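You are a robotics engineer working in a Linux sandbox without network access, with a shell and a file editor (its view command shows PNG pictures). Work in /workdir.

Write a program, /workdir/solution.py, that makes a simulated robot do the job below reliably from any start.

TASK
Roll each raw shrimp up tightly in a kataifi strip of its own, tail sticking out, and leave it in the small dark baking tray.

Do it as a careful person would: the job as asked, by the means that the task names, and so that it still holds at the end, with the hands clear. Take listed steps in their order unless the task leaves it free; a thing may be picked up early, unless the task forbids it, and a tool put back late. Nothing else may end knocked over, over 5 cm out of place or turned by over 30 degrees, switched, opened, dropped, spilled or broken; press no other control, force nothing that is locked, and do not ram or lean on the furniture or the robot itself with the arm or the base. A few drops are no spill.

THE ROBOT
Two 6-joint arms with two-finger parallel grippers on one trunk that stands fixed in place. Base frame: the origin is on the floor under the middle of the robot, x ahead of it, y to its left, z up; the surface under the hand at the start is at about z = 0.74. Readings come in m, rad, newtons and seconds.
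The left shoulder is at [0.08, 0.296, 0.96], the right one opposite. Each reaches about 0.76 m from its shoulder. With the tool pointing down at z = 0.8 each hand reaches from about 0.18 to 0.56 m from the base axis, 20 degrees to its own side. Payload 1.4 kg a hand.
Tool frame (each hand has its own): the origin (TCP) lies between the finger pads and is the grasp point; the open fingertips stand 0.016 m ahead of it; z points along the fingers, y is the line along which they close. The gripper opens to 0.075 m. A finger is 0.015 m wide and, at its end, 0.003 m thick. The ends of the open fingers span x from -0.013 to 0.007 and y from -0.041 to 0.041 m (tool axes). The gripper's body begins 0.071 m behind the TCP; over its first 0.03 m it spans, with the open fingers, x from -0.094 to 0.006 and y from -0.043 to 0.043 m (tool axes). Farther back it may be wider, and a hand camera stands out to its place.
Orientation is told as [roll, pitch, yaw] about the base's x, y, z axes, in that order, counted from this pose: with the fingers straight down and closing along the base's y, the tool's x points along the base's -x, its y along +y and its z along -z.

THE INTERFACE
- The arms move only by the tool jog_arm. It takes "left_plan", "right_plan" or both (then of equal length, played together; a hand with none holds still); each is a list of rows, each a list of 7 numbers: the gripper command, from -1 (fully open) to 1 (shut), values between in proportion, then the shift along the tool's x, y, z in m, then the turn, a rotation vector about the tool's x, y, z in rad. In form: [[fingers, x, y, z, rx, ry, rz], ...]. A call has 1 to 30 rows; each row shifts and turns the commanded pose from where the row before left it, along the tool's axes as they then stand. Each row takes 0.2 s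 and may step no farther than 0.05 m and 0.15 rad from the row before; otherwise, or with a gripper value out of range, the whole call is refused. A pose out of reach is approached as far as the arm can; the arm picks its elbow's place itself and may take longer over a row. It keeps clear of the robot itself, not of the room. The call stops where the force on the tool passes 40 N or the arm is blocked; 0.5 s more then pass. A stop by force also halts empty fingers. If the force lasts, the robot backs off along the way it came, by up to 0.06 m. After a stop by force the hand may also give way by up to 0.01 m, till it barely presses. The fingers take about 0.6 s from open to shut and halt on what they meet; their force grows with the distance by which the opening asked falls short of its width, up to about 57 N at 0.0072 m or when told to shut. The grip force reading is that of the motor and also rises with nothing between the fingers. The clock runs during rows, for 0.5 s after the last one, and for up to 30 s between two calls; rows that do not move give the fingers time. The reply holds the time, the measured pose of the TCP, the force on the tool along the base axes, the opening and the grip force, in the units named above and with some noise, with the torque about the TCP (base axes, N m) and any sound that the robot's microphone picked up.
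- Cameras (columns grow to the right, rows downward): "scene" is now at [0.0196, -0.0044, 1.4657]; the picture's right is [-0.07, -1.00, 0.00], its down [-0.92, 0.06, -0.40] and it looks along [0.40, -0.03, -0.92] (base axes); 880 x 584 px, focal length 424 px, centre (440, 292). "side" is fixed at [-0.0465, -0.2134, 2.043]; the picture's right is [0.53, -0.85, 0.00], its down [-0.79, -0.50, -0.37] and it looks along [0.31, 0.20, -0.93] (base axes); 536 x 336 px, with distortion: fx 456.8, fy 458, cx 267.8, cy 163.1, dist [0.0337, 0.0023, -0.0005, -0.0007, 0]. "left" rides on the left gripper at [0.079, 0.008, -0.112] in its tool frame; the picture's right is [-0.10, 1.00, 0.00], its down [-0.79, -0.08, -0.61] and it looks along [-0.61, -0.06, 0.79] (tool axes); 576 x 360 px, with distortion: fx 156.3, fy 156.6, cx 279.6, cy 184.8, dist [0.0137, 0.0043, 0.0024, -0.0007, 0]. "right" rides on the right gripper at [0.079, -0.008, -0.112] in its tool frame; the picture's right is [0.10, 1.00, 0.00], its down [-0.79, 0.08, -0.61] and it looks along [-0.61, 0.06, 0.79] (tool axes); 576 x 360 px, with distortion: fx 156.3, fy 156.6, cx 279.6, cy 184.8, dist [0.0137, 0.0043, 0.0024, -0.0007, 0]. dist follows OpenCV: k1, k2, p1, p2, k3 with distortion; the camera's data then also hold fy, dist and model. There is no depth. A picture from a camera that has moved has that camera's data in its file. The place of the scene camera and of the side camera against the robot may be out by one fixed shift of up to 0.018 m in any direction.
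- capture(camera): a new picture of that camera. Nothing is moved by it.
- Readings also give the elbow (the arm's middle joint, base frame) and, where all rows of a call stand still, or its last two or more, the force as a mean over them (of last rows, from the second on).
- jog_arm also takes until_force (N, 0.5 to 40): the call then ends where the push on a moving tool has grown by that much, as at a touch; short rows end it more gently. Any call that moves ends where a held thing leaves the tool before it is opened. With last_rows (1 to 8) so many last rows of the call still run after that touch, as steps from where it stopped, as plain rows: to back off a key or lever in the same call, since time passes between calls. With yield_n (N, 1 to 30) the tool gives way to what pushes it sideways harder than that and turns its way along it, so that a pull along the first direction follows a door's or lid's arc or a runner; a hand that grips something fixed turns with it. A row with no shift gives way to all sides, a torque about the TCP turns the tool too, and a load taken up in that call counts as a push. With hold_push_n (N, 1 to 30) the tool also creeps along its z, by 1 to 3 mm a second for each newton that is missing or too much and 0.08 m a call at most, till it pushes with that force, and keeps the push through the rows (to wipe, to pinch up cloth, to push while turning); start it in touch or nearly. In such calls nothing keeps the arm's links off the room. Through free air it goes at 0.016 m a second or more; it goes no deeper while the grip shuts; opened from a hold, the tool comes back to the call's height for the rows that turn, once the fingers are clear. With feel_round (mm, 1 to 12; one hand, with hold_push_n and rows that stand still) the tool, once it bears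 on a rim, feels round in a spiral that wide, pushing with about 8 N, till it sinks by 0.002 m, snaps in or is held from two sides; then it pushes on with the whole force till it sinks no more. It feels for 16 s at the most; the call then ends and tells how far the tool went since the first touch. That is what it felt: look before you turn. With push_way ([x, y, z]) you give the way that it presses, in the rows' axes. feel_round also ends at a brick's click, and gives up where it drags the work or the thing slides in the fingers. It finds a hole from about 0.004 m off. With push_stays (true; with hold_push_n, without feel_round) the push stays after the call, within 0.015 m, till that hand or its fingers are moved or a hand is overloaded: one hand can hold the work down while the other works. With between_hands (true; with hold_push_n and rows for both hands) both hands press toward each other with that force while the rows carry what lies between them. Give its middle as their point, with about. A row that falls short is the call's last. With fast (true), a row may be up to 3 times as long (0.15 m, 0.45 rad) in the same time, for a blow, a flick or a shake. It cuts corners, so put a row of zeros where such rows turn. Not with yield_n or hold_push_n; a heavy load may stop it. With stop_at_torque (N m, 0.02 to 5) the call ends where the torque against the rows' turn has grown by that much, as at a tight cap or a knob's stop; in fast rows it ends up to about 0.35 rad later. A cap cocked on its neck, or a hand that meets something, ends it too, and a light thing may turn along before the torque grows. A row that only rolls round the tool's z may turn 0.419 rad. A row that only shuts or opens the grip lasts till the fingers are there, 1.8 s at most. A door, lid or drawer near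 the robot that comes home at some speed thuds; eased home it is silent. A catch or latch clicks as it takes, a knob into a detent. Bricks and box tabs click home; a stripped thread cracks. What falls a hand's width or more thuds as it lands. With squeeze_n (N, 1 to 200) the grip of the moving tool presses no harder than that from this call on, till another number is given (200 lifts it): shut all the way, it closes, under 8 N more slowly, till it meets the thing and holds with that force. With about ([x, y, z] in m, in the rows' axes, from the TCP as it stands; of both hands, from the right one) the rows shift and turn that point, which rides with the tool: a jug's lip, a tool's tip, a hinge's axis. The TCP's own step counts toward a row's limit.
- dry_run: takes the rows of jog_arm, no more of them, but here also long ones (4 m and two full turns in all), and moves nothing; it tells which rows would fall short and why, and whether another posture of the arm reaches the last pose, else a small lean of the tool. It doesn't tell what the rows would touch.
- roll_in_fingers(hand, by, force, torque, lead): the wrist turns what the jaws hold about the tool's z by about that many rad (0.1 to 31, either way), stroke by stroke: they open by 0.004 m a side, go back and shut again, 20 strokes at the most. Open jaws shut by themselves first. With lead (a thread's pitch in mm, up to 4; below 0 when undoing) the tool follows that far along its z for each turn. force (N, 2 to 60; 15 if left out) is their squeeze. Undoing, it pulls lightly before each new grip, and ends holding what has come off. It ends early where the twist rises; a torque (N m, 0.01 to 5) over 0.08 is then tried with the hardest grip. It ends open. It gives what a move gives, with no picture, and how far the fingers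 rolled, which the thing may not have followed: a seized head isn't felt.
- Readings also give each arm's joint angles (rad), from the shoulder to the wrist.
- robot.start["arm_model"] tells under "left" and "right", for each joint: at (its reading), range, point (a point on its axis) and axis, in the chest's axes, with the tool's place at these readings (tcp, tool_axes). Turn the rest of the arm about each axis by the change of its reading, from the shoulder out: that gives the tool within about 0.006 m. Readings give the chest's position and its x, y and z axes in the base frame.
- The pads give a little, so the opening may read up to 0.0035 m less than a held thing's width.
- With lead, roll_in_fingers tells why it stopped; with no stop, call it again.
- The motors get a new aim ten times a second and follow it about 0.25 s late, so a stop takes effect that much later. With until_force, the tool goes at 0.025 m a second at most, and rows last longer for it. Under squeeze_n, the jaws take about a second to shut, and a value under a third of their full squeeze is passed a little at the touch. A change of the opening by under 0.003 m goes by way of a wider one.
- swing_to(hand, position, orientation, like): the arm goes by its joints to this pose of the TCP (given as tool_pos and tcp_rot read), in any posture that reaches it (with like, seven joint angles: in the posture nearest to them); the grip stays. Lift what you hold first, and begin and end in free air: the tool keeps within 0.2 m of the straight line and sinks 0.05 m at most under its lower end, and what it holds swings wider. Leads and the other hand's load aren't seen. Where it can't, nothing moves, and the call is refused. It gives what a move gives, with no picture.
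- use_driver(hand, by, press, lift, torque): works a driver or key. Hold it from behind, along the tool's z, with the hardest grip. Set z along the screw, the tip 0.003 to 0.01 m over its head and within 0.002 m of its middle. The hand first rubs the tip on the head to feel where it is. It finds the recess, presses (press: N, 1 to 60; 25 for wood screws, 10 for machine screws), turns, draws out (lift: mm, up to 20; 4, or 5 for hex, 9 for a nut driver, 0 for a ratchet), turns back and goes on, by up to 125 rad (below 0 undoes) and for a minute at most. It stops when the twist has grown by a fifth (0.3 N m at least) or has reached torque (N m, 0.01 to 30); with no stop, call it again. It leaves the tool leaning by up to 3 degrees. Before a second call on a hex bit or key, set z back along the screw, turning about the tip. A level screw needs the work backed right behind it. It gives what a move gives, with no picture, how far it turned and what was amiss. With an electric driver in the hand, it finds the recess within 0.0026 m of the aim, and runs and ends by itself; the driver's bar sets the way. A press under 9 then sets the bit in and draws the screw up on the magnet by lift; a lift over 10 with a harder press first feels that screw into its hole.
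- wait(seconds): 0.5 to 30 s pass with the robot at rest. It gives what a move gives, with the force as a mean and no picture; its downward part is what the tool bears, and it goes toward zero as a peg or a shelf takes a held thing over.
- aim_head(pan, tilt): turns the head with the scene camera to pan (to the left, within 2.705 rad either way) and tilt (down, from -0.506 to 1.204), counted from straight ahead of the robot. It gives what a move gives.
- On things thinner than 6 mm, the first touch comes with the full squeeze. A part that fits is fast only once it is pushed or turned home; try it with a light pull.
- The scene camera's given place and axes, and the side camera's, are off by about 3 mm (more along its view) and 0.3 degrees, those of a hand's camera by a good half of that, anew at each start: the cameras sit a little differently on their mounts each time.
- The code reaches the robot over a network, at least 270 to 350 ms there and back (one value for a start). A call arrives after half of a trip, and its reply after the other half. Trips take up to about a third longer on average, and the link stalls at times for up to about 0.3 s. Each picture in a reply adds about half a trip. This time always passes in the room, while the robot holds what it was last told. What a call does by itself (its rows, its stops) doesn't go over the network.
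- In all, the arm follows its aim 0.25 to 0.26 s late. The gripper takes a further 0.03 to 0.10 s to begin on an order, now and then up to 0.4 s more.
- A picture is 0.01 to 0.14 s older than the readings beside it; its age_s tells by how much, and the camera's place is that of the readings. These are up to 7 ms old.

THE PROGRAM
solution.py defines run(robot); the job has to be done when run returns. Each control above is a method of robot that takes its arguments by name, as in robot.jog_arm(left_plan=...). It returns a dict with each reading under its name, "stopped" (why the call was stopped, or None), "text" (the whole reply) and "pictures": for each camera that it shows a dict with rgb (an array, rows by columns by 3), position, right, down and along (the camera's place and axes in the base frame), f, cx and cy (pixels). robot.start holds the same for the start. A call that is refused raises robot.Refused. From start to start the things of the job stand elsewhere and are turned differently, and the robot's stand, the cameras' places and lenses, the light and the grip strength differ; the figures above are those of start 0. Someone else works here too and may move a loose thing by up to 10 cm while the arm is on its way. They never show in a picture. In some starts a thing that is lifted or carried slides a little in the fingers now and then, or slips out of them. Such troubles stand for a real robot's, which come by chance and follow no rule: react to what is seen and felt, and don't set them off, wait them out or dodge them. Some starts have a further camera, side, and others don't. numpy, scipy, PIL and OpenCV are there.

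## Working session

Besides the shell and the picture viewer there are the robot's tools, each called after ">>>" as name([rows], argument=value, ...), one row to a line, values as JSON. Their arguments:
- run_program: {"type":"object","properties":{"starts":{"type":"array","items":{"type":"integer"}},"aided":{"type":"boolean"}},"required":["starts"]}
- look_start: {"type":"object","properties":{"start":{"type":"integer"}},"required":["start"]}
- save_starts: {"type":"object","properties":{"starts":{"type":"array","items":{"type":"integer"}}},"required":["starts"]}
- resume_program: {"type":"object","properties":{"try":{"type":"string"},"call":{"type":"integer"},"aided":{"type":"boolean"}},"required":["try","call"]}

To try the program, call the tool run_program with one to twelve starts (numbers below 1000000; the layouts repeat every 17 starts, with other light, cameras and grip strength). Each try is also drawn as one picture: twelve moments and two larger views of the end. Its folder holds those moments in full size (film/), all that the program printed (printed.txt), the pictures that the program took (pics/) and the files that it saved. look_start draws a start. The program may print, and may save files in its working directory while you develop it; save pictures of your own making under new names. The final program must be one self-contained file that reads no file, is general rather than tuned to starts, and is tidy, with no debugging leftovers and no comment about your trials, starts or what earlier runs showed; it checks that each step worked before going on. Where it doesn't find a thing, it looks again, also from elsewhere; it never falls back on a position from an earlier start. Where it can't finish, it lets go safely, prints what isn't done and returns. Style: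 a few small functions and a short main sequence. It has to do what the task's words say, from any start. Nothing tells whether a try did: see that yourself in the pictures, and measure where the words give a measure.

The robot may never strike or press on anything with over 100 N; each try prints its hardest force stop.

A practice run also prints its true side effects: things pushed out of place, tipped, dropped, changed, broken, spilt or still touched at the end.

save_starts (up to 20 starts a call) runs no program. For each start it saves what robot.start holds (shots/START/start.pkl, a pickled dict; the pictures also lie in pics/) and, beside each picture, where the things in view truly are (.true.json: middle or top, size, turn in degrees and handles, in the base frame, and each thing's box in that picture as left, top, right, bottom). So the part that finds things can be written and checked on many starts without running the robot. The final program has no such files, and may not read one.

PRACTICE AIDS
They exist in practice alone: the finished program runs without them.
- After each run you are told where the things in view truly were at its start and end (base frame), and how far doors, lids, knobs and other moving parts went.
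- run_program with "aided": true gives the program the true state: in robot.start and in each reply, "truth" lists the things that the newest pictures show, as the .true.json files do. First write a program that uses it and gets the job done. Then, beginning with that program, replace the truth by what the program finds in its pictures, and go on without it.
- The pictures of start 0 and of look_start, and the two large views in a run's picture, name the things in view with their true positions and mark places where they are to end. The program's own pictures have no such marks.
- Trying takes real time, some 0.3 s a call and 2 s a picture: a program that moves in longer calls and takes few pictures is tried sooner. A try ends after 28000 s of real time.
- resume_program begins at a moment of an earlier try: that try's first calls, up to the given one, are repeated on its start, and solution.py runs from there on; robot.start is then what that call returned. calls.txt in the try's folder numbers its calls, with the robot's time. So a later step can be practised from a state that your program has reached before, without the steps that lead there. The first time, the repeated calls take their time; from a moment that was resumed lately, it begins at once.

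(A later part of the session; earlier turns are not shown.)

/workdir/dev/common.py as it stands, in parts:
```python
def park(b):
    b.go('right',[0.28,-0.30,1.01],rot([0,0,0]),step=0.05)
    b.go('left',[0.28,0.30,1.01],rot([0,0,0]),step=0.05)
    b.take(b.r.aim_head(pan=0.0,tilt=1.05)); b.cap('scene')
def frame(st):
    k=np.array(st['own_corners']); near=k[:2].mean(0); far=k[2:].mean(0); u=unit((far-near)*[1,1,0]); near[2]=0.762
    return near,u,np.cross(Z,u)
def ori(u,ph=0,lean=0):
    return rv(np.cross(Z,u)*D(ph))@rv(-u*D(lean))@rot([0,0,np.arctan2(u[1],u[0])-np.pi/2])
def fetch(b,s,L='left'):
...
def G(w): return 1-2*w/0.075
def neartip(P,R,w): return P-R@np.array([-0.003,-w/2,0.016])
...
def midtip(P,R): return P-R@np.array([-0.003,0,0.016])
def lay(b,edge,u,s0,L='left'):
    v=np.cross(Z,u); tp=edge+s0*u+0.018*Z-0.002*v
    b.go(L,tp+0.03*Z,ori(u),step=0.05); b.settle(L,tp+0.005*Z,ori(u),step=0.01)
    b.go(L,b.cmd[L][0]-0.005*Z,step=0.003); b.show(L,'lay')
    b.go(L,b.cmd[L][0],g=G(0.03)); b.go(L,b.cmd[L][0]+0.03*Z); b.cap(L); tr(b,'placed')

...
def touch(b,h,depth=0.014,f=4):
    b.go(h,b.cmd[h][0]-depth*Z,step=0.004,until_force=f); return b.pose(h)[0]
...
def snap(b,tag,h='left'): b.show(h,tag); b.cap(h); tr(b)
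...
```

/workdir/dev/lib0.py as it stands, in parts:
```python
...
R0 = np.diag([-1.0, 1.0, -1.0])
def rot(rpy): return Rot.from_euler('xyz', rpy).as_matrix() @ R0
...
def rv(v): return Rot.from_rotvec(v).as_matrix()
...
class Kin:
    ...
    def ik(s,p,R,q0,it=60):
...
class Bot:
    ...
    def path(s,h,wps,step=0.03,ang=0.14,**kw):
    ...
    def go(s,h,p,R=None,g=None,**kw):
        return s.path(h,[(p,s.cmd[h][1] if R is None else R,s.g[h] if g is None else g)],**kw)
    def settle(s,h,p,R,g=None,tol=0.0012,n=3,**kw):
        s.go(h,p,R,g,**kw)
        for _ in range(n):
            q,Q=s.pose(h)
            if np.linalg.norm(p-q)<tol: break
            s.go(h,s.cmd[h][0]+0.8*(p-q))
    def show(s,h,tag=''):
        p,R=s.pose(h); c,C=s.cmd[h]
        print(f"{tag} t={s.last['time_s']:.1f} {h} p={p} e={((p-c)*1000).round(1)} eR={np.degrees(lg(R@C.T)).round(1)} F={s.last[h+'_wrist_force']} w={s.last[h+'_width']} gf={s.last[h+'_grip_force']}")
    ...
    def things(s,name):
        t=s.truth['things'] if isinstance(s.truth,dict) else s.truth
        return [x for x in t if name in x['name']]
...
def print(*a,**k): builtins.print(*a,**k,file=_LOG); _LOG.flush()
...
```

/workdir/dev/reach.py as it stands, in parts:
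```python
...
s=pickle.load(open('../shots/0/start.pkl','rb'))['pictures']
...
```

```bash
cd /workdir; cat dev/e7.py; echo ------; cat dev/e8.py; echo -----; cat dev/see.sh; cat dev/mont.py; cat shots/0/pics/000_scene.true.json | head -c 5000
```

```text
def run(robot):
    b=Bot(robot); L='left'; park(b)
    s=min(b.things('raw'),key=lambda s:s['centre'][0]); st=sorted(b.things('strip'),key=lambda s:-s['centre'][1])
    near,u,v=frame(st[0]); far=near+0.231*u
    for lean in (-20,0,15,30):
        R=ori(u,0,lean); P=near+0.06*u-0.06*v
        b.go(L,midtip(P+0.025*Z,R),R,G(0.004),step=0.05); b.settle(L,midtip(P+0.009*Z,R),R,step=0.01,n=1)
        p=touch(b,L,0.02); print('lean',lean,'tip h',(p+b.pose(L)[1]@[-0.003,0,0.016])[2]-0.762,b.last['left_wrist_force'])
        b.go(L,p+0.02*Z)
    b.go(L,b.cmd[L][0]+0.06*Z)
    fetch(b,s); lay(b,far,u,-0.063)
    d=-u; P=lambda s,h: far+s*d+h*Z
    sh=min(b.things('raw'),key=lambda s:np.linalg.norm(s['centre']-P(0.06,0))); s0=(sh['centre']-far)@d; print('s0',s0,far,u)
    R=ori(u,0,15)
    b.go(L,midtip(P(0.008,0.04),R),R,G(0.016),step=0.05)
    b.settle(L,midtip(P(0.008,0.008),R),R,step=0.015)
    touch(b,L); snap(b,'touch')
    b.go(L,b.cmd[L][0]-0.002*Z)
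    b.path(L,[(b.cmd[L][0],R,G(w)) for w in (0.012,0.008,0.004,0.0)],squeeze_n=200); snap(b,'shut')
    b.go(L,b.cmd[L][0]+0.012*Z+0.003*d,step=0.005); snap(b,'lift')
    Lf=s0-0.008; r=0.012
    def inv(a):
        a=D(a); return P(s0,r)+r*(-np.sin(a)*d-np.cos(a)*Z)+(Lf-r*a)*(-np.cos(a)*d+np.sin(a)*Z)
    def wp(a):
        R=ori(u,-np.interp(a,[90,200],[0,30]),15); return midtip(inv(a)+0.002*Z,R),R,1
    b.path(L,[wp(a) for a in (30,45,60,75,90)],step=0.01); snap(b,'90')
    b.path(L,[wp(a) for a in (110,130,150,170,190)],step=0.01); snap(b,'190')
    R=b.cmd[L][1]
    b.go(L,b.cmd[L][0]+0.008*d,g=G(0.02)); snap(b,'open')
    b.go(L,b.cmd[L][0]+0.03*Z+0.01*d); snap(b,'up')
    R=ori(u,0,35); b.go(L,midtip(P(s0,0.05),R)-0.02*v,R,-1); snap(b,'look')
------
def run(robot):
    b=Bot(robot); L='left'; b.cap('scene')
    u=np.array([1.0,0,0]); v=np.cross(Z,u); d=-u
    R=ori(u,0,8)
    for k in range(3):
        sh=[t for t in b.things('raw') if t['centre'][2]>0.76][0]
        yaw=D(sh['yaw']); c=np.array(sh['centre'])+0.018*np.array([np.cos(yaw),np.sin(yaw),0]); c[2]=0.7635
        gap=0.012; rho=0.0125+0.0008*k
        pts,th=gear(gap,rho=rho); print('c',c,th)
        P=lambda s,h: midtip(c+s*d+h*Z,R)
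        s,h=pts[0]
        b.go(L,P(s-0.005,0.04),R,G(gap),step=0.03)
        b.settle(L,P(s-0.005,h),R,step=0.01); snap(b,'ready')
        off=b.cmd[L][0]-P(s-0.005,h); off[:2]=0
        n=len(pts); 
        for part in (pts[:n//4],pts[n//4:n//2],pts[n//2:3*n//4],pts[3*n//4:]):
            b.path(L,[(P(*p)+off,R,G(gap)) for p in part],step=0.01); snap(b,'roll')
        b.go(L,b.cmd[L][0]+0.025*Z); snap(b,'up')
-----
cd /workdir; R=$(ls -d runs/* | tail -1); echo $R; cat $R/log.txt | sed -E 's/sh\[0\.[0-9]*, 0\.[0-9]*, 0\.75\][^|]*\| ?//' | cut -c1-230; tail -1 $R/calls.txt
python3 dev/mont.py v/a.png ${1:-6} ${2:-2} ${3:-200,80,360,230} $(ls $R/pics/*${4:-left}.png | grep -v /000_)
import sys
from PIL import Image, ImageDraw
def mont(files,out,cols=2,scale=1.0,crop=None,label=True):
    ims=[]
    for f in files:
        im=Image.open(f).convert('RGB') if isinstance(f,str) else f
        if crop: im=im.crop(crop)
        im=im.resize((int(im.width*scale),int(im.height*scale)),Image.BICUBIC)
        if label and isinstance(f,str): ImageDraw.Draw(im).text((3,3),f.split('/')[-1],fill=(0,255,0))
        ims.append(im)
    w=max(i.width for i in ims);h=max(i.height for i in ims)
    W=Image.new('RGB',(w*cols,h*((len(ims)+cols-1)//cols)))
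    for j,im in enumerate(ims): W.paste(im,((j%cols)*w,(j//cols)*h))
    W.save(out)
if __name__=='__main__':
    out,cols,scale,crop=sys.argv[1:5]
    mont(sys.argv[5:],out,int(cols),float(scale),None if crop=='-' else tuple(map(int,crop.split(','))))
{"time_s": 0.0, "things": [{"name": "small dark baking tray", "top": [0.34, -0.235, 0.744], "size": [0.156, 0.196], "yaw": -90.0}, {"name": "buttered kataifi strip", "centre": [0.333, 0.093, 0.763], "corners": [[0.449, 0.074, 0.763], [0.449, 0.109, 0.763], [0.219, 0.114, 0.761], [0.218, 0.074, 0.761]], "top_z": 0.763, "own_corners": [[0.219, 0.114, 0.761], [0.218, 0.074, 0.761], [0.449, 0.074, 0.763], [0.449, 0.109, 0.763]], "lies_open": 1.0, "box": [356, 234, 381, 353]}, {"name": "buttered kataifi strip", "centre": [0.331, -0.037, 0.763], "corners": [[0.445, -0.058, 0.763], [0.448, -0.019, 0.763], [0.216, -0.017, 0.761], [0.217, -0.054, 0.761]], "top_z": 0.763, "own_corners": [[0.216, -0.017, 0.761], [0.217, -0.054, 0.761], [0.445, -0.058, 0.763], [0.448, -0.019, 0.763]], "lies_open": 1.0, "box": [431, 252, 456, 350]}, {"name": "straightened raw shrimp", "centre": [0.297, 0.328, 0.755], "size": [0.095, 0.023, 0.02], "yaw": -34.0, "tilt": 0, "foot_top_z": [0.745, 0.765], "box": [215, 296, 257, 343]}, {"name": "straightened raw shrimp", "centre": [0.473, 0.328, 0.75], "size": [0.095, 0.023, 0.02], "yaw": -76.0, "tilt": 0, "foot_top_z": [0.74, 0.76], "box": [223, 224, 274, 245]}, {"name": "pastry board", "centre": [0.363, 0.027, 0.751], "size": [0.3, 0.26, 0.022], "yaw": -91.0, "tilt": 0, "foot_top_z": [0.74, 0.762], "box": [319, 211, 494, 349]}, {"name": "blue shrimp dish", "centre": [0.289, 0.304, 0.746], "size": [0.15, 0.17, 0.012], "yaw": -83.0, "tilt": 0, "foot_top_z": [0.74, 0.752], "box": [205, 275, 295, 376]}, {"name":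 "small dark baking tray", "centre": [0.34, -0.235, 0.747], "size": [0.17, 0.21, 0.014], "yaw": -90.0, "tilt": 0, "foot_top_z": [0.74, 0.754], "box": [495, 226, 607, 338]}, {"name": "recipe leaflet", "centre": [0.612, 0.05, 0.873], "size": [0.42, 0.193, 0.265], "yaw": -89.0, "tilt": 0, "foot_top_z": [0.74, 1.005], "box": [238, 27, 505, 217]}]}
```

View /workdir/start0/pics/000_scene.png

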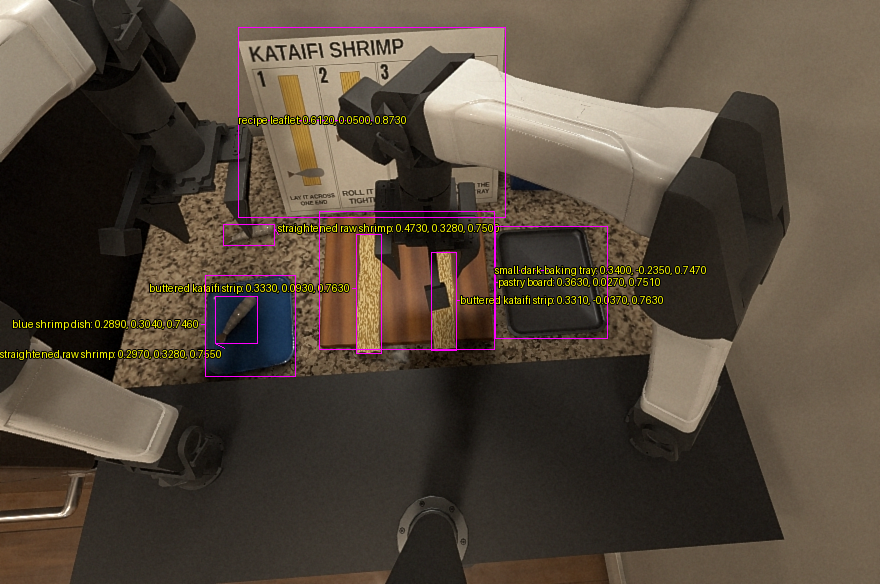

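```bash
cd /workdir; ls runs/009_start12 runs/009_start12/film runs/009_start12/pics; bash dev/see.sh
```

```text
runs/009_start12:
calls.txt
film
film.png
log.txt
moves.pkl
pics
printed.txt
solution.py

runs/009_start12/film:
00_0s.png
01_11s.png
02_22s.png
03_38s.png
04_49s.png
05_61s.png
06_74s.png
07_81s.png
08_91s.png
09_108s.png
10_121s.png
11_131s.png

runs/009_start12/pics:
073_left.json
073_left.png
074_scene.json
074_scene.png
081_left.json
081_left.png
083_left.json
083_left.png
086_left.json
086_left.png
088_left.json
088_left.png
090_left.json
090_left.png
093_left.json
093_left.png
100_left.json
100_left.png
102_left.json
102_left.png
105_left.json
105_left.png
107_left.json
107_left.png
109_left.json
109_left.png
112_left.json
112_left.png
119_left.json
119_left.png
121_left.json
121_left.png
123_left.json
123_left.png
125_left.json
125_left.png
128_left.json
128_left.png
130_left.json
130_left.png
runs/009_start12
c [0.443  0.171  0.7635] 189.78473097168603
ready t=87.2 left p=[0.4688 0.1755 0.7947] e=[ 8.5 -4.5  0.3] eR=[-1.1 -1.7 -0.7] F=[5.8, -2.4, 1.8] w=0.0122 gf=0.1
   T  sh[448, 189, 774] y-90 t19 | st[[298,193,761],[297,153,761],[419,152,767],[420,183,771]] top0.788 op0.79
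roll t=89.2 left p=[0.4591 0.1737 0.7983] e=[ 7.5 -2.5  0.3] eR=[-1.  -1.6 -1.4] F=[6.3, -1.6, 0.9] w=0.0122 gf=0.1
   T  sh[442, 189, 774] y-90 t2 | st[[298,193,761],[297,153,761],[415,157,767],[417,181,766]] top0.787 op0.77
roll t=91.4 left p=[0.4442 0.1733 0.8019] e=[13.9 -2.9  2.5] eR=[-0.8 -3.2 -1.8] F=[6.5, 0.1, 4.8] w=0.012 gf=0.1
   T  sh[435, 189, 775] y-91 t25 | st[[297,193,761],[297,153,761],[414,156,766],[414,184,768]] top0.788 op0.74
roll t=94.1 left p=[0.4259 0.1749 0.8037] e=[19.3 -1.3  3.9] eR=[-0.1 -4.5 -1.8] F=[5.2, 0.4, 4.6] w=0.0124 gf=2.0
   T  sh[430, 189, 777] y-92 t46 | st[[297,193,761],[297,153,761],[414,156,765],[414,184,769]] top0.792 op0.71
roll t=96.3 left p=[0.3901 0.1767 0.7975] e=[2.2 0.5 2.3] eR=[ 0.2 -0.5 -1.1] F=[-0.8, 0.8, 2.6] w=0.0115 gf=0.1
   T  sh[410, 190, 776] y-93 t117 | st[[297,193,761],[296,153,760],[414,156,765],[413,183,765]] top0.791 op0.62
up t=97.9 left p=[0.3906 0.175  0.8172] e=[ 2.7 -1.2 -3. ] eR=[-0.6 -0.4 -0.9] F=[0.4, 0.0, -1.4] w=0.0115 gf=0.0
   T  sh[398, 195, 776] y-105 t106 | st[[297,193,761],[296,153,760],[411,154,772],[408,185,766]] top0.791 op0.61
c [0.3933 0.1776 0.7635] 185.8960787616152
ready t=104.1 left p=[0.4159 0.183  0.7955] e=[ 5.1 -3.1 -1.6] eR=[-0.7 -1.2 -0.8] F=[3.4, -0.5, -0.5] w=0.0114 gf=0.0
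   T  sh[396, 195, 775] y-107 t95 | st[[297,193,761],[296,153,760],[402,153,777],[408,184,765]] top0.791 op0.62
roll t=106.1 left p=[0.4053 0.1815 0.7992] e=[ 3.1 -1.3 -1.7] eR=[-0.4 -0.5 -1.3] F=[4.4, -1.2, -0.7] w=0.0114 gf=0.0
   T  sh[388, 193, 775] y-106 t117 | st[[296,193,761],[296,153,760],[401,152,777],[408,184,767]] top0.793 op0.58
roll t=108.3 left p=[0.3782 0.1865 0.8025] e=[-1.7  3.7 -0.1] eR=[ 1.   0.4 -1. ] F=[3.4, 1.3, 1.5] w=0.0115 gf=0.2
   T  sh[373, 196, 775] y-108 t175 | st[[296,193,761],[296,153,760],[375,155,778],[393,186,781]] top0.788 op0.53
roll t=110.5 left p=[0.3588 0.187  0.8032] e=[3.5 4.2 0.3] eR=[ 1.2 -0.7 -1.1] F=[3.3, 0.9, 2.2] w=0.0115 gf=1.0
   T  sh[363, 196, 777] y-104 t155 | st[[296,192,760],[296,152,760],[363,157,783],[378,186,785]] top0.793 op0.49
roll t=112.7 left p=[0.3434 0.1908 0.8021] e=[7.7 8.  4.2] eR=[ 2.5 -2.  -1. ] F=[3.5, 2.3, 9.4] w=0.0117 gf=0.8
   T  sh[356, 198, 776] y-104 t129 | st[[296,192,760],[296,152,760],[350,161,788],[366,189,787]] top0.794 op0.46
up t=114.2 left p=[0.3382 0.1826 0.82  ] e=[ 2.5 -0.2 -2.9] eR=[-0.5 -0.9 -1. ] F=[-0.3, 0.6, -1.3] w=0.0115 gf=0.0
   T  sh[367, 196, 775] y-102 t173 | st[[296,192,760],[296,152,760],[374,157,783],[386,183,775]] top0.795 op0.53
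c [0.3633 0.1784 0.7635] 182.47130748981087
ready t=120.7 left p=[0.3881 0.1827 0.7962] e=[ 3.1 -2.2 -0.8] eR=[-0.6 -0.6 -0.5] F=[3.5, -0.9, 0.7] w=0.0114 gf=0.1
   T  sh[369, 196, 773] y-100 t167 | st[[296,192,760],[296,152,760],[375,157,777],[390,183,773]] top0.793 op0.54
roll t=122.7 left p=[0.3782 0.1826 0.8006] e=[ 5.8 -1.  -0.4] eR=[-0.7 -1.1 -1.2] F=[4.5, -0.1, 1.5] w=0.0114 gf=0.0
   T  sh[364, 196, 774] y-102 t166 | st[[296,192,760],[296,152,759],[369,158,780],[382,184,778]] top0.792 op0.52
roll t=124.9 left p=[0.3565 0.1853 0.8042] e=[7.4 1.7 1.2] eR=[ 0.4 -1.9 -1.5] F=[3.7, 1.3, 5.8] w=0.0114 gf=0.2
   T  sh[352, 198, 776] y-102 t127 | st[[296,192,760],[295,151,759],[354,161,789],[363,187,786]] top0.793 op0.46
roll t=126.8 left p=[0.3337 0.1895 0.8044] e=[6.3 5.9 1. ] eR=[ 1.2 -1.6 -1.2] F=[3.1, 2.2, 7.8] w=0.0117 gf=1.7
   T  sh[339, 201, 776] y-100 t83 | st[[295,191,760],[295,151,759],[329,166,790],[340,192,788]] top0.794 op0.41
roll t=129.1 left p=[0.2994 0.1876 0.7968] e=[-3.7  4.  -1. ] eR=[ 0.6  0.9 -1.1] F=[2.6, -1.0, -1.2] w=0.0115 gf=0.2
   T  sh[336, 202, 776] y-101 t68 | st[[295,191,759],[295,151,758],[321,167,789],[327,195,790]] top0.795 op0.39
up t=130.7 left p=[0.3058 0.1819 0.8197] e=[ 2.7 -1.7 -3.1] eR=[-0.9 -0.9 -1. ] F=[1.1, 1.3, -1.9] w=0.0115 gf=0.0
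   T  sh[337, 202, 776] y-100 t72 | st[[295,191,759],[295,151,758],[323,167,790],[329,194,790]] top0.795 op0.39
107 131.0 s capture
```

```bash
cd /workdir; cat > dev/tab.py <<'E'
import json,glob,numpy as np
for n in range(17):
    T={}
    for f in glob.glob(f'shots/{n}/pics/*.true.json'):
        for t in json.load(open(f))['things']:
            T[(t['name'],tuple(t.get('centre',t.get('top'))))]=t
    g=lambda s:[t for k,t in T.items() if s in k[0] and 'centre' in t]
    b=g('board')[0]; tr=g('tray'); 
    print(n,'board',b['centre'][:2],round(b['yaw']+90),'tray',[t['centre'][:2] for t in tr],'shr',[(t['centre'],t['yaw']) for t in g('raw')],'dish',[t['centre'][:2] for t in g('dish')],'side' if glob.glob(f'shots/{n}/pics/*side.png') else '')
E
python3 dev/tab.py; cat dev/reach.py; python3 -c "
import pickle;s=pickle.load(open('shots/0/start.pkl','rb'));print(s.keys());import pprint;pprint.pprint(s['arm_model']['left'],width=200)"
```

```text
0 board [0.363, 0.027] -1 tray [[0.34, -0.235]] shr [([0.297, 0.328, 0.755], -34.0), ([0.473, 0.328, 0.75], -76.0)] dish [[0.289, 0.304]] side
1 board [0.515, -0.015] 1 tray [[0.49, -0.285]] shr [([0.324, 0.179, 0.75], -88.0), ([0.537, 0.289, 0.755], -134.0)] dish [[0.536, 0.257]] side
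2 board [0.491, -0.117] -3 tray [[0.49, -0.385]] shr [([0.664, 0.167, 0.75], -136.0), ([0.418, 0.185, 0.755], 17.0)] dish [[0.434, 0.151]] side
3 board [0.356, 0.033] -5 tray [[0.39, -0.235]] shr [([0.261, 0.316, 0.755], 139.0), ([0.376, 0.314, 0.755], 96.0)] dish [[0.304, 0.334]] side
4 board [0.372, 0.005] -3 tray [[0.39, -0.285]] shr [([0.513, 0.231, 0.75], 90.0), ([0.391, 0.283, 0.755], -66.0)] dish [[0.383, 0.312]] side
5 board [0.401, -0.046] -10 tray [[0.44, -0.335]] shr [([0.41, 0.221, 0.755], -42.0), ([0.53, 0.255, 0.75], 73.0)] dish [[0.367, 0.244]] side
6 board [0.417, -0.076] 2 tray [[0.44, -0.335]] shr [([0.428, 0.214, 0.755], 86.0), ([0.466, 0.187, 0.755], -100.0)] dish [[0.402, 0.21]] side
7 board [0.464, -0.083] -5 tray [[0.49, -0.385]] shr [([0.498, 0.246, 0.756], -158.0), ([0.368, 0.177, 0.75], 135.0)] dish [[0.529, 0.192]] side
8 board [0.401, -0.073] 2 tray [[0.39, -0.335]] shr [([0.335, 0.216, 0.755], 37.0), ([0.461, 0.174, 0.75], -122.0)] dish [[0.314, 0.199]] side
9 board [0.404, -0.067] 0 tray [[0.39, -0.335]] shr [([0.265, 0.213, 0.75], 89.0), ([0.537, 0.231, 0.75], 84.0)] dish [[0.39, 0.22]] side
10 board [0.353, -0.054] 4 tray [[0.39, -0.335]] shr [([0.255, 0.18, 0.75], -62.0), ([0.569, 0.24, 0.75], -107.0)] dish [[0.39, 0.22]] side
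11 board [0.43, -0.06] 10 tray [[0.44, -0.335]] shr [([0.29, 0.175, 0.75], -66.0), ([0.424, 0.272, 0.755], 19.0)] dish [[0.443, 0.225]] side
12 board [0.443, 0.108] -1 tray [[0.44, -0.185]] shr [([0.524, 0.391, 0.75], -124.0), ([0.39, 0.378, 0.755], -96.0)] dish [[0.356, 0.381]] side
13 board [0.388, 0.112] -2 tray [[0.39, -0.185]] shr [([0.335, 0.368, 0.756], -42.0), ([0.426, 0.38, 0.755], -85.0)] dish [[0.392, 0.376]] side
14 board [0.362, -0.03] 4 tray [[0.39, -0.335]] shr [([0.348, 0.24, 0.756], -36.0), ([0.47, 0.279, 0.755], 113.0)] dish [[0.416, 0.266]] side
15 board [0.457, -0.014] 2 tray [[0.49, -0.285]] shr [([0.409, 0.26, 0.755], 48.0), ([0.615, 0.235, 0.75], 66.0)] dish [[0.437, 0.282]] side
16 board [0.326, -0.009] -1 tray [[0.34, -0.285]] shr [([0.239, 0.249, 0.755], 101.0), ([0.443, 0.348, 0.75], -69.0)] dish [[0.245, 0.277]] side
from lib0 import *
st=pickle.load(open('../shots/0/start.pkl','rb'))
K={h:Kin(st['arm_model'][h],np.array(st['chest position'])) for h in ('left','right')}
def rng(h,p,yaw,lean=0):
    k=K[h]; out=[]
    R=rv([lean,0,0])@rot([0,0,yaw]); q0,e=k.ik(np.array([0.35,0.296*(1 if h=='left' else -1)*0.5,0.8]),R,k.at)
    ok=[]
    for sg in (-1,1):
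        q=q0
        for ph in range(0,91,10):
            q,e=k.ik(p,rv([0,np.radians(sg*ph),0])@R,q)
            if e<1e-3: ok.append(sg*ph)
    return (min(ok),max(ok)) if ok else None
for yaw,lean in ((-np.pi/2,0),(-np.pi/2,-0.4),(np.pi/2,0)):
  print('left yaw',yaw,'lean',lean)
  for x in (0.2,0.25,0.3,0.35,0.4,0.45,0.5):
    print(x,' '.join(f"{y:+.2f}:{str(rng('left',np.array([x,y,0.775]),yaw,lean)):11s}" for y in (0.3,0.2,0.1,0.0,-0.1,-0.2)))
# plate edge
s=pickle.load(open('../shots/0/start.pkl','rb'))['pictures']
def ray(c,u,v): return np.array(c['position']),unit(np.array(c['along'])+np.array(c['right'])*(u-c['cx'])/c['f']+np.array(c['down'])*(v-c['cy'])/c['f'])
for z in (0.86,0.88,0.9):
    o,d=ray(s['scene'],400,371); o2,d2=ray(s['scene'],660,443);print(z,o+d*(z-o[2])/d[2],o2+d2*(z-o2[2])/d2[2])
dict_keys(['stopped', 'text', 'time_s', 'left_tool_pos', 'left_tcp_rot', 'left_wrist_force', 'left_wrist_torque', 'left_width', 'left_grip_force', 'left_joint angles', 'left_elbow', 'right_tool_pos', 'right_tcp_rot', 'right_wrist_force', 'right_wrist_torque', 'right_width', 'right_grip_force', 'right_joint angles', 'right_elbow', 'chest position', 'chest axes', 'head pan, tilt', 'pictures', 'arm_model'])
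{'at': [0.18884, 0.11345, 0.0, 1.56347, 1.45805, 1.56434, 0.18186],
 'axis': [[0.0, 0.0, -1.0], [0.1878, 0.9822, 0.0], [0.0, 0.0, 0.0], [0.1878, 0.9822, 0.0], [0.1878, 0.9822, 0.0], [0.9822, -0.1878, 0.0066], [-0.0053, 0.0076, 1.0]],
 'point': [[0.06, 0.3, -0.0409], [0.0796, 0.2962, 0.0], [0.0796, 0.2962, 0.0], [0.109, 0.2906, 0.2623], [0.3545, 0.2437, 0.296], [0.3938, 0.2362, 0.2223], [0.3552, 0.2433, 0.1867]],
 'range': [[-2.58309, 3.01942], [-1.53589, 2.05949], [0.0, 0.0], [0.03491, 3.05433], [-1.53589, 1.53589], [0.03491, 3.10669], [-2.05949, 2.05949]],
 'slides': [False, False, False, False, False, False, False],
 'tcp': [0.3119, 0.2426, 0.0555],
 'tool_axes': [[-1.0, 0.0069, -0.0054], [0.007, 0.9999, -0.0076], [0.0053, -0.0076, -1.0]]}
```

```bash
cd /workdir/dev; cat > reach2.py <<'E'
from lib0 import *
st=pickle.load(open('../shots/0/start.pkl','rb'))
K={h:Kin(st['arm_model'][h],np.array(st['chest position'])) for h in ('left','right')}
def rng(h,p,yaw,lean=0):
    k=K[h]
    R=rv([lean,0,0])@rot([0,0,yaw]); 
    ok=[]
    q0,e=k.ik(np.array([0.35,0.1,0.8]),rv([0,-0.4,0])@R,k.at)
    for sg in (-1,1):
        q=q0
        for ph in range(0,91,5):
            if sg*ph-20>60 or sg*ph-20<-60: break
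            q,e=k.ik(p,rv([0,np.radians(sg*ph-20),0])@R,q)
            if e<1e-3: ok.append(sg*ph-20)
    return (min(ok),max(ok)) if ok else None
for yaw,lean in ((-np.pi/2,0),(-np.pi/2,-0.26),(-np.pi/2,-0.52)):
  print('left yaw',yaw,'lean',lean)
  for x in (0.25,0.3,0.35,0.4,0.45,0.5):
    print(x,' '.join(f"{y:+.2f}:{str(rng('left',np.array([x,y,0.778]),yaw,lean)):11s}" for y in (0.2,0.15,0.1,0.05,0.0,-0.05,-0.1)))
E
python3 reach2.py
```

```text
left yaw -1.5707963267948966 lean 0
0.25 +0.20:(-60, 60)   +0.15:(-60, 55)   +0.10:(-60, 50)   +0.05:(-60, 50)   +0.00:(-60, 40)   -0.05:(-60, 35)   -0.10:(-60, 25)  
0.3 +0.20:(-60, 50)   +0.15:(-60, 45)   +0.10:(-60, 45)   +0.05:(-60, 40)   +0.00:(-60, 35)   -0.05:(-60, 25)   -0.10:(-60, 10)  
0.35 +0.20:(-60, 40)   +0.15:(-60, 40)   +0.10:(-60, 35)   +0.05:(-60, 30)   +0.00:(-60, 25)   -0.05:(-60, 15)   -0.10:(-60, 0)   
0.4 +0.20:(-60, 30)   +0.15:(-60, 30)   +0.10:(-60, 25)   +0.05:(-60, 20)   +0.00:(-60, 15)   -0.05:(-60, 0)    -0.10:(-60, -15) 
0.45 +0.20:(-60, 25)   +0.15:(-60, 20)   +0.10:(-60, 15)   +0.05:(-60, 10)   +0.00:(-60, 0)    -0.05:(-60, -10)  -0.10:(-60, -25) 
0.5 +0.20:(-60, 15)   +0.15:(-60, 10)   +0.10:(-60, 5)    +0.05:(-60, 0)    +0.00:(-60, -10)  -0.05:(-60, -20)  -0.10:(-60, -35) 
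left yaw -1.5707963267948966 lean -0.26
0.25 +0.20:(-30, 60)   +0.15:(-60, 60)   +0.10:(-60, 60)   +0.05:(-60, 55)   +0.00:(-60, 55)   -0.05:(-60, 50)   -0.10:(-60, 45)  
0.3 +0.20:(-40, 50)   +0.15:(-55, 50)   +0.10:(-60, 50)   +0.05:(-60, 50)   +0.00:(-60, 45)   -0.05:(-60, 40)   -0.10:(-60, 30)  
0.35 +0.20:(-55, 45)   +0.15:(-60, 40)   +0.10:(-60, 40)   +0.05:(-60, 40)   +0.00:(-60, 35)   -0.05:(-60, 30)   -0.10:(-60, 20)  
0.4 +0.20:(-60, 35)   +0.15:(-60, 35)   +0.10:(-60, 30)   +0.05:(-60, 30)   +0.00:(-60, 25)   -0.05:(-60, 15)   -0.10:(-60, 5)   
0.45 +0.20:(-60, 25)   +0.15:(-60, 25)   +0.10:(-60, 25)   +0.05:(-60, 20)   +0.00:(-60, 15)   -0.05:(-60, 5)    -0.10:(-60, -5)  
0.5 +0.20:(-60, 15)   +0.15:(-60, 15)   +0.10:(-60, 10)   +0.05:(-60, 5)    +0.00:(-60, 0)    -0.05:(-60, -5)   -0.10:(-60, -20) 
left yaw -1.5707963267948966 lean -0.52
0.25 +0.20:(-20, 60)   +0.15:(-25, 60)   +0.10:(-50, 60)   +0.05:(-60, 60)   +0.00:(-60, 60)   -0.05:(-60, 60)   -0.10:(-60, 60)  
0.3 +0.20:(-35, 55)   +0.15:(-45, 55)   +0.10:(-50, 55)   +0.05:(-60, 55)   +0.00:(-60, 55)   -0.05:(-60, 55)   -0.10:(-60, 50)  
0.35 +0.20:(-50, 45)   +0.15:(-50, 45)   +0.10:(-55, 45)   +0.05:(-60, 45)   +0.00:(-60, 45)   -0.05:(-60, 45)   -0.10:(-60, 35)  
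0.4 +0.20:(-55, 35)   +0.15:(-55, 40)   +0.10:(-60, 40)   +0.05:(-60, 35)   +0.00:(-60, 35)   -0.05:(-60, 30)   -0.10:(-60, 20)  
0.45 +0.20:(-60, 30)   +0.15:(-60, 30)   +0.10:(-60, 30)   +0.05:(-60, 25)   +0.00:(-60, 25)   -0.05:(-60, 15)   -0.10:(-60, 10)  
0.5 +0.20:(-60, 20)   +0.15:(-60, 20)   +0.10:(-60, 20)   +0.05:(-60, 15)   +0.00:(-60, 10)   -0.05:(-60, 5)    -0.10:(-60, -5)  
```

```bash
cd /workdir; cat runs/008_start12/log.txt | cut -c1-200 | tail -30; python3 dev/mont.py v/a.png 4 3 200,80,360,230 $(ls runs/008_start12/pics/*left.png | grep -v /000_)
```

```text
lean -20 tip h 0.005057829070954534 [2.0, -4.2, 3.1]
  X stopped in row 5 (left hand): touch
lean 0 tip h 0.0006912720121292626 [1.6, -2.7, 1.5]
  X stopped in row 5 (left hand): touch
lean 15 tip h 0.0015230872036439136 [-2.4, 1.4, 1.1]
  X stopped in row 4 (left hand): touch
lean 30 tip h 0.0028797390350036034 [-1.5, 0.4, 0.6]
  X stopped in row 6 (left hand): touch
touch t=39.9 left p=[0.3876 0.3595 0.7598] e=[0. 0. 0.] eR=[0. 0. 0.] F=[2.9, -0.6, 2.2] w=0.0453 gf=0.0
grip t=43.6 left p=[0.3884 0.3605 0.7602] e=[ 0.8  1.  -1.6] eR=[-0.  -0.2 -0.1] F=[-0.7, -0.6, -0.3] w=0.0206 gf=15.0
lay t=50.9 left p=[0.4637 0.1707 0.7803] e=[-2.5 -1.2  1.5] eR=[-0.2  0.4 -0.1] F=[-5.1, 0.7, 3.6] w=0.0208 gf=4.8
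   T placed sh[454, 190, 775] y-84 t49 | st[[298,193,761],[297,153,761],[528,155,763],[529,191,763]] top0.763 op1.0
s0 0.07449999999999996 [0.5285 0.173  0.762 ] [1. 0. 0.]
  X stopped in row 4 (left hand): touch
touch t=60.6 left p=[0.5213 0.1803 0.7797] e=[0. 0. 0.] eR=[0. 0. 0.] F=[-1.6, 0.6, 1.6] w=0.0168 gf=0.3
   T  sh[454, 190, 775] y-84 t49 | st[[298,193,761],[297,153,761],[528,155,763],[529,191,763]] top0.763 op1.0
shut t=64.5 left p=[0.5208 0.1804 0.7796] e=[-0.5  0.1  1.9] eR=[0.3 0.3 0. ] F=[-7.1, 1.9, 2.5] w=0.0019 gf=56.8
   T  sh[455, 190, 775] y-83 t49 | st[[298,193,761],[298,153,761],[526,155,771],[527,188,763]] top0.771 op1.0
lift t=66.5 left p=[0.5191 0.1798 0.786 ] e=[ 0.8 -0.5 -3.7] eR=[ 0.2  0.3 -0.1] F=[5.4, -0.4, -1.8] w=0.0019 gf=56.8
   T  sh[455, 190, 775] y-83 t49 | st[[298,193,761],[298,153,761],[522,154,776],[525,188,767]] top0.776 op1.0
90 t=70.1 left p=[0.4643 0.1799 0.8355] e=[-1.7 -0.1 -2.8] eR=[-0.   0.6 -0.6] F=[4.9, -1.4, -1.8] w=0.0019 gf=56.7
   T  sh[450, 190, 775] y-86 t33 | st[[298,193,761],[298,153,761],[468,154,826],[470,187,817]] top0.826 op0.81
190 t=73.5 left p=[0.4124 0.1801 0.792 ] e=[-6.5  0.1 -4.2] eR=[ 0.   2.1 -0.6] F=[0.5, 0.2, 0.1] w=0.0019 gf=57.4
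   T  sh[443, 189, 775] y-90 t1 | st[[298,193,761],[298,153,761],[421,153,791],[429,187,781]] top0.791 op0.76
open t=75.6 left p=[0.4092 0.1794 0.7932] e=[-1.7 -0.6 -3. ] eR=[-0.   0.5 -0.5] F=[3.0, -0.5, -1.9] w=0.0199 gf=0.0
   T  sh[443, 189, 775] y-90 t1 | st[[298,193,761],[298,153,761],[411,152,767],[419,182,778]] top0.786 op0.76
up t=77.4 left p=[0.4055 0.1762 0.8249] e=[ 4.6 -3.8 -1.3] eR=[-0.8 -1.1 -0.6] F=[1.2, 0.4, -1.2] w=0.0199 gf=0.0
   T  sh[443, 189, 775] y-90 t1 | st[[298,193,761],[298,153,761],[411,152,767],[419,182,778]] top0.786 op0.76
look t=79.8 left p=[0.4634 0.1661 0.823 ] e=[ 9.4  1.5 -0.4] eR=[ 0.9 -2.3  1. ] F=[-2.0, 0.5, -0.1] w=0.075 gf=0.1
   T  sh[443, 189, 775] y-90 t1 | st[[298,193,761],[298,153,761],[411,152,767],[419,182,778]] top0.786 op0.76
```

View /workdir/v/a.png

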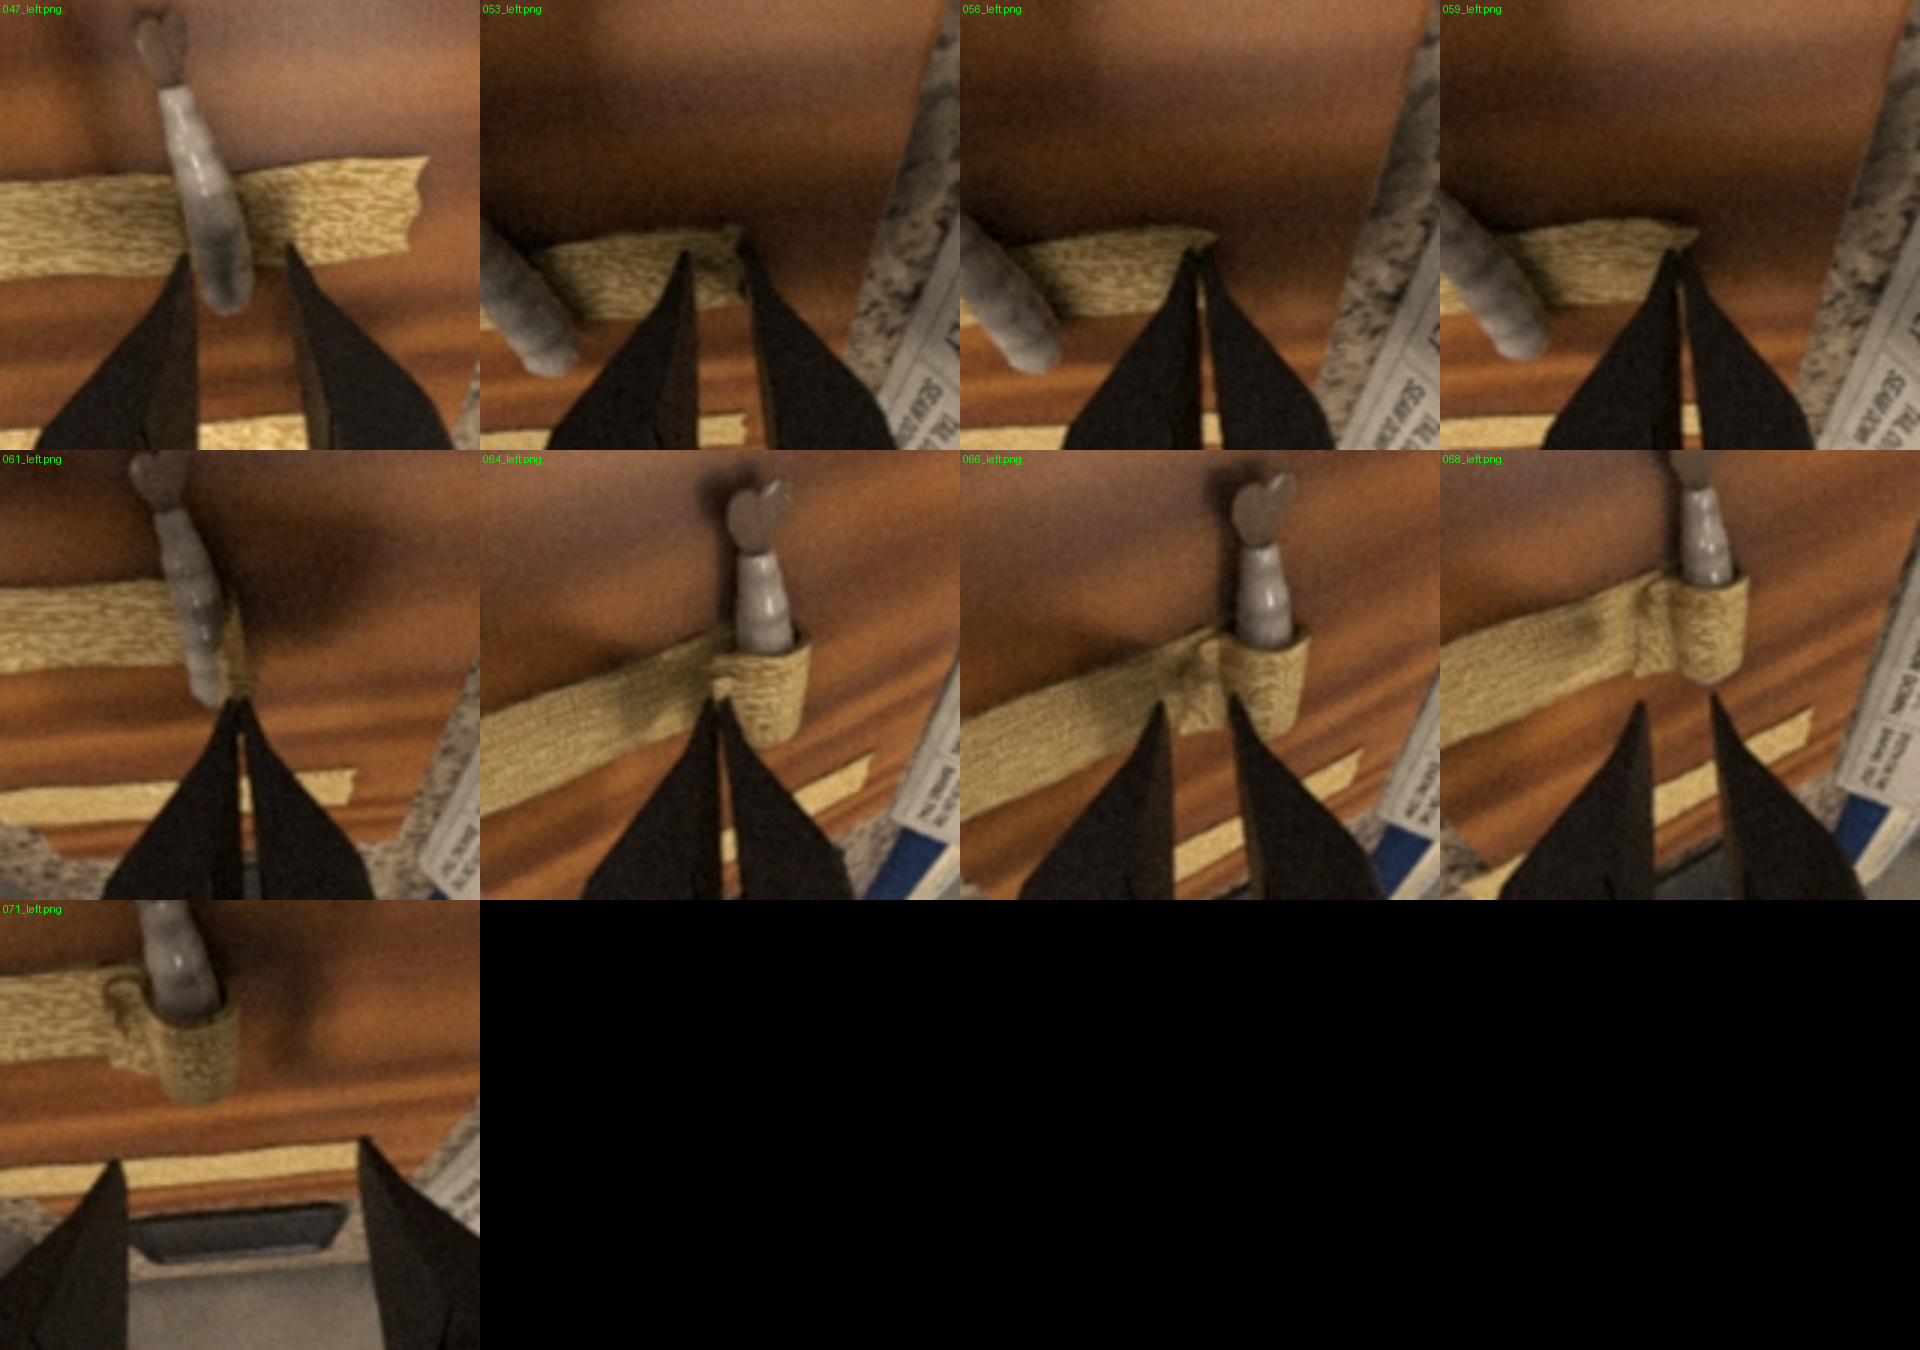

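```bash
cd /workdir/dev; cat > an2.py <<'E'
from lib0 import *
import glob,sys,matplotlib
E
python3 -c "import matplotlib" ; cat > an2.py <<'E'
from lib0 import *
import glob,sys
rows=[]
for f in sorted(glob.glob('../runs/*/moves.pkl')):
    n=int(f.split('start')[1].split('/')[0]); st=pickle.load(open(f'../shots/{n%17}/start.pkl','rb'))
    K={h:Kin(st['arm_model'][h],np.array(st['chest position'])) for h in ('left','right')}
    prev=None
    for h,c0,part,kw,rep in pickle.load(open(f,'rb')):
        if h!='left': continue
        q=np.array(rep[h+'_joint angles'])
        if rep['stopped'] or 'short' in rep['text'] or 'hold_push_n' in kw: prev=q; continue
        qc,e=K[h].ik(*part[-1],q)
        qb,e2=K[h].ik(*(part[-2] if len(part)>1 else c0),q)
        if prev is not None and e<1e-4 and part[-1][0][2]>0.79:
            rows.append((n,qc-q,qc-qb,q-prev,q))
        prev=q
print(len(rows))
for j in (0,1,3,4,5,6):
    print('joint',j)
    for n in (4,1,12):
        R=[r for r in rows if r[0]==n]
        for sg in (1,-1):
            e=np.degrees([r[1][j] for r in R if sg*r[3][j]>0.01 and sg*r[2][j]>0])
            if len(e): print('  start',n,'dir',sg,'n',len(e),'mean %.2f sd %.2f'%(e.mean(),e.std()),np.sort(e).round(1)[::max(1,len(e)//10)])
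E
python3 an2.py
```

```text
72
joint 0
  start 12 dir 1 n 25 mean 0.11 sd 0.24 [-0.7 -0.1 -0.   0.   0.1  0.1  0.1  0.1  0.2  0.2  0.2  0.4  0.7]
  start 12 dir -1 n 12 mean -0.07 sd 0.14 [-0.3 -0.2 -0.2 -0.2 -0.1 -0.1 -0.1 -0.   0.   0.1  0.2  0.2]
joint 1
  start 12 dir 1 n 17 mean 0.65 sd 0.33 [0.1 0.2 0.3 0.4 0.5 0.5 0.6 0.6 0.6 0.7 0.7 0.7 0.8 0.8 1.  1.  1.6]
  start 12 dir -1 n 39 mean -0.08 sd 0.29 [-0.9 -0.4 -0.3 -0.3 -0.2 -0.2 -0.2 -0.1 -0.   0.   0.3  0.3  0.4]
joint 3
  start 12 dir 1 n 31 mean -0.02 sd 0.21 [-0.4 -0.3 -0.2 -0.1 -0.1 -0.   0.1  0.1  0.2  0.2  0.4]
  start 12 dir -1 n 26 mean -0.58 sd 0.35 [-1.5 -1.1 -0.8 -0.8 -0.7 -0.6 -0.6 -0.6 -0.5 -0.5 -0.4 -0.1 -0.1]
joint 4
  start 12 dir 1 n 27 mean 1.61 sd 0.47 [0.7 1.  1.1 1.2 1.4 1.5 1.6 1.6 1.6 1.8 2.  2.1 2.4 2.6]
  start 12 dir -1 n 33 mean -0.11 sd 1.38 [-2.9 -1.3 -1.2 -0.9 -0.6 -0.4 -0.1  0.   0.6  1.2  1.8]
joint 5
  start 12 dir 1 n 15 mean 0.01 sd 1.43 [-3.  -1.6 -1.4 -1.2 -1.  -0.6 -0.4  0.4  0.5  0.8  1.1  1.3  1.5  1.6  2.2]
  start 12 dir -1 n 13 mean -0.66 sd 0.97 [-2.  -2.  -1.5 -1.5 -1.4 -1.4 -0.6 -0.   0.2  0.3  0.4  0.5  0.6]
joint 6
  start 12 dir 1 n 16 mean 1.36 sd 0.62 [0.3 0.4 0.6 0.8 1.2 1.2 1.3 1.4 1.4 1.4 1.5 1.7 1.8 1.9 2.1 2.8]
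  start 12 dir -1 n 15 mean -0.94 sd 0.59 [-2.2 -1.8 -1.6 -1.6 -1.1 -1.  -1.  -0.8 -0.8 -0.6 -0.6 -0.4 -0.4 -0.1 -0.1]Traceback (most recent call last):
  File "<string>", line 1, in <module>
    import matplotlib
ModuleNotFoundError: No module named 'matplotlib'
```

```bash
cd /workdir/dev; cat > e9.py <<'E'
def flap_far(b,h,P,u,s0,lean,sn):
    R=ori(u,0,lean)
    b.go(h,midtip(P(0.007,0.04),R),R,G(0.016),step=0.05)
    b.settle(h,midtip(P(0.007,0.008),R),R,step=0.015)
    touch(b,h)
    b.go(h,b.cmd[h][0]-0.002*Z)
    b.path(h,[(b.cmd[h][0],R,G(w)) for w in (0.012,0.008,0.004,0.0)],squeeze_n=200); snap(b,'shut')
    return 0.007
def flap_near(b,h,P,u,s0,lean,sn):
    R=ori(u,-45,lean); w=0.024
    b.go(h,neartip(P(-0.012,0.03),R,w),R,G(w),step=0.05)
    b.settle(h,neartip(P(-0.006,-0.008),R,w),R,step=0.015); snap(b,'low')
    off=b.cmd[h][0]-neartip(P(-0.006,-0.008),R,w)
    b.settle(h,neartip(P(0.009,-0.008),R,w),R,step=0.01); snap(b,'under')
    b.settle(h,neartip(P(0.010,0.005),R,w),R,step=0.01,n=1); snap(b,'raised')
    off=b.cmd[h][0]-neartip(P(0.010,0.005),R,w)
    b.path(h,[(neartip(P(0.010,0.005),R,x)+off,R,G(x)) for x in (0.024,0.018,0.012,0.006,0.0)],squeeze_n=200); snap(b,'shut')
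    return 0.010
def run(robot):
    b=Bot(robot); L='left'; park(b)
    s=min(b.things('raw'),key=lambda s:s['centre'][0]); st=sorted(b.things('strip'),key=lambda s:-s['centre'][1])
    near,u,v=frame(st[0]); far=near+0.231*u; lean=15
    sn=1 if near[0]>0.265 else -1; end=near if sn>0 else far; d=sn*u
    P=lambda s,h: end+s*d+h*Z
    fetch(b,s); lay(b,end,u,sn*0.063)
    def shr(): 
        sh=[t for t in b.things('raw') if t['centre'][2]>0.765][0]; yaw=D(sh['yaw'])
        return (np.array(sh['centre'])+0.018*np.array([np.cos(yaw),np.sin(yaw),0])-end)@d
    s0=shr(); print('s0',s0,end,d)
    s1=(flap_near if sn>0 else flap_far)(b,L,P,u,s0,lean,sn)
    Lf=s0-s1; r=0.0115
    def inv(a):
        a=D(a); return P(s0,r)+r*(-np.sin(a)*d-np.cos(a)*Z)+(Lf-r*a)*(-np.cos(a)*d+np.sin(a)*Z)
    hi=20 if sn>0 else 35
    def wp(a):
        ph=np.interp(a,[45,90,190],[-45 if sn>0 else 0,-15 if sn>0 else 0,hi])
        R=ori(u,sn*ph,lean); return midtip(inv(a)+0.002*Z,R),R,1
    b.path(L,[wp(a) for a in (20,30,45,60,75,90)],step=0.01); snap(b,'90')
    b.path(L,[wp(a) for a in (110,130,150,170,190,205)],step=0.01); snap(b,'205')
    b.go(L,b.cmd[L][0]+0.006*d,g=G(0.016))
    b.go(L,b.cmd[L][0]+0.02*Z+0.005*d); snap(b,'up')
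    c=shr(); rho=0.012; print('c',c)
    def pose(c,ph,e=0.004,side=0,up=0):
        R=ori(u,sn*ph,lean); R0=ori(u,sn*ph,0)
        return midtip(P(c,rho+up)+e*R0[:,2]+side*sn*R0[:,1],R),R
    w=0.040
    b.settle(L,*pose(c,0,-0.02),G(w),step=0.02,n=1)
    b.settle(L,*pose(c,0,0.006),step=0.01); snap(b,'down')
    lo,hi=(-30,25) if sn>0 else (-25,40)
    a0=0
    for k in range(12):
        b.go(L,b.cmd[L][0],g=1,squeeze_n=5); wd=b.last['left_width']
        if k<2: snap(b,f'closed{k}')
        adv=0.3*D(hi-a0)*rho
        b.path(L,[(*pose(c+adv*t,a0+(hi-a0)*t,up=0.001*t),1) for t in np.linspace(0,1,5)[1:]]); c+=adv
        if k<4: snap(b,f'turned{k}')
        else: b.show(L,f'turned{k}')
        w=wd+0.012; rho=max(0.012,wd/2+0.001)
        b.path(L,[(*pose(c,hi,side=-0.003),G(w))]+[(*pose(c,hi+(lo-hi)*t,side=0.003*(2*t-1)),G(w)) for t in np.linspace(0,1,5)[1:]])
        b.settle(L,*pose(c,lo,side=0.002),n=1,tol=0.002); snap(b,f'back{k}'); a0=lo
    b.go(L,b.cmd[L][0]+0.03*Z)
    R=ori(u,0,35); b.go(L,midtip(P(c,0.04),R)-0.02*v,R,-1); snap(b,'look')
E
cat lib0.py common.py e9.py > ../solution.py
```

```text
(no output)
```

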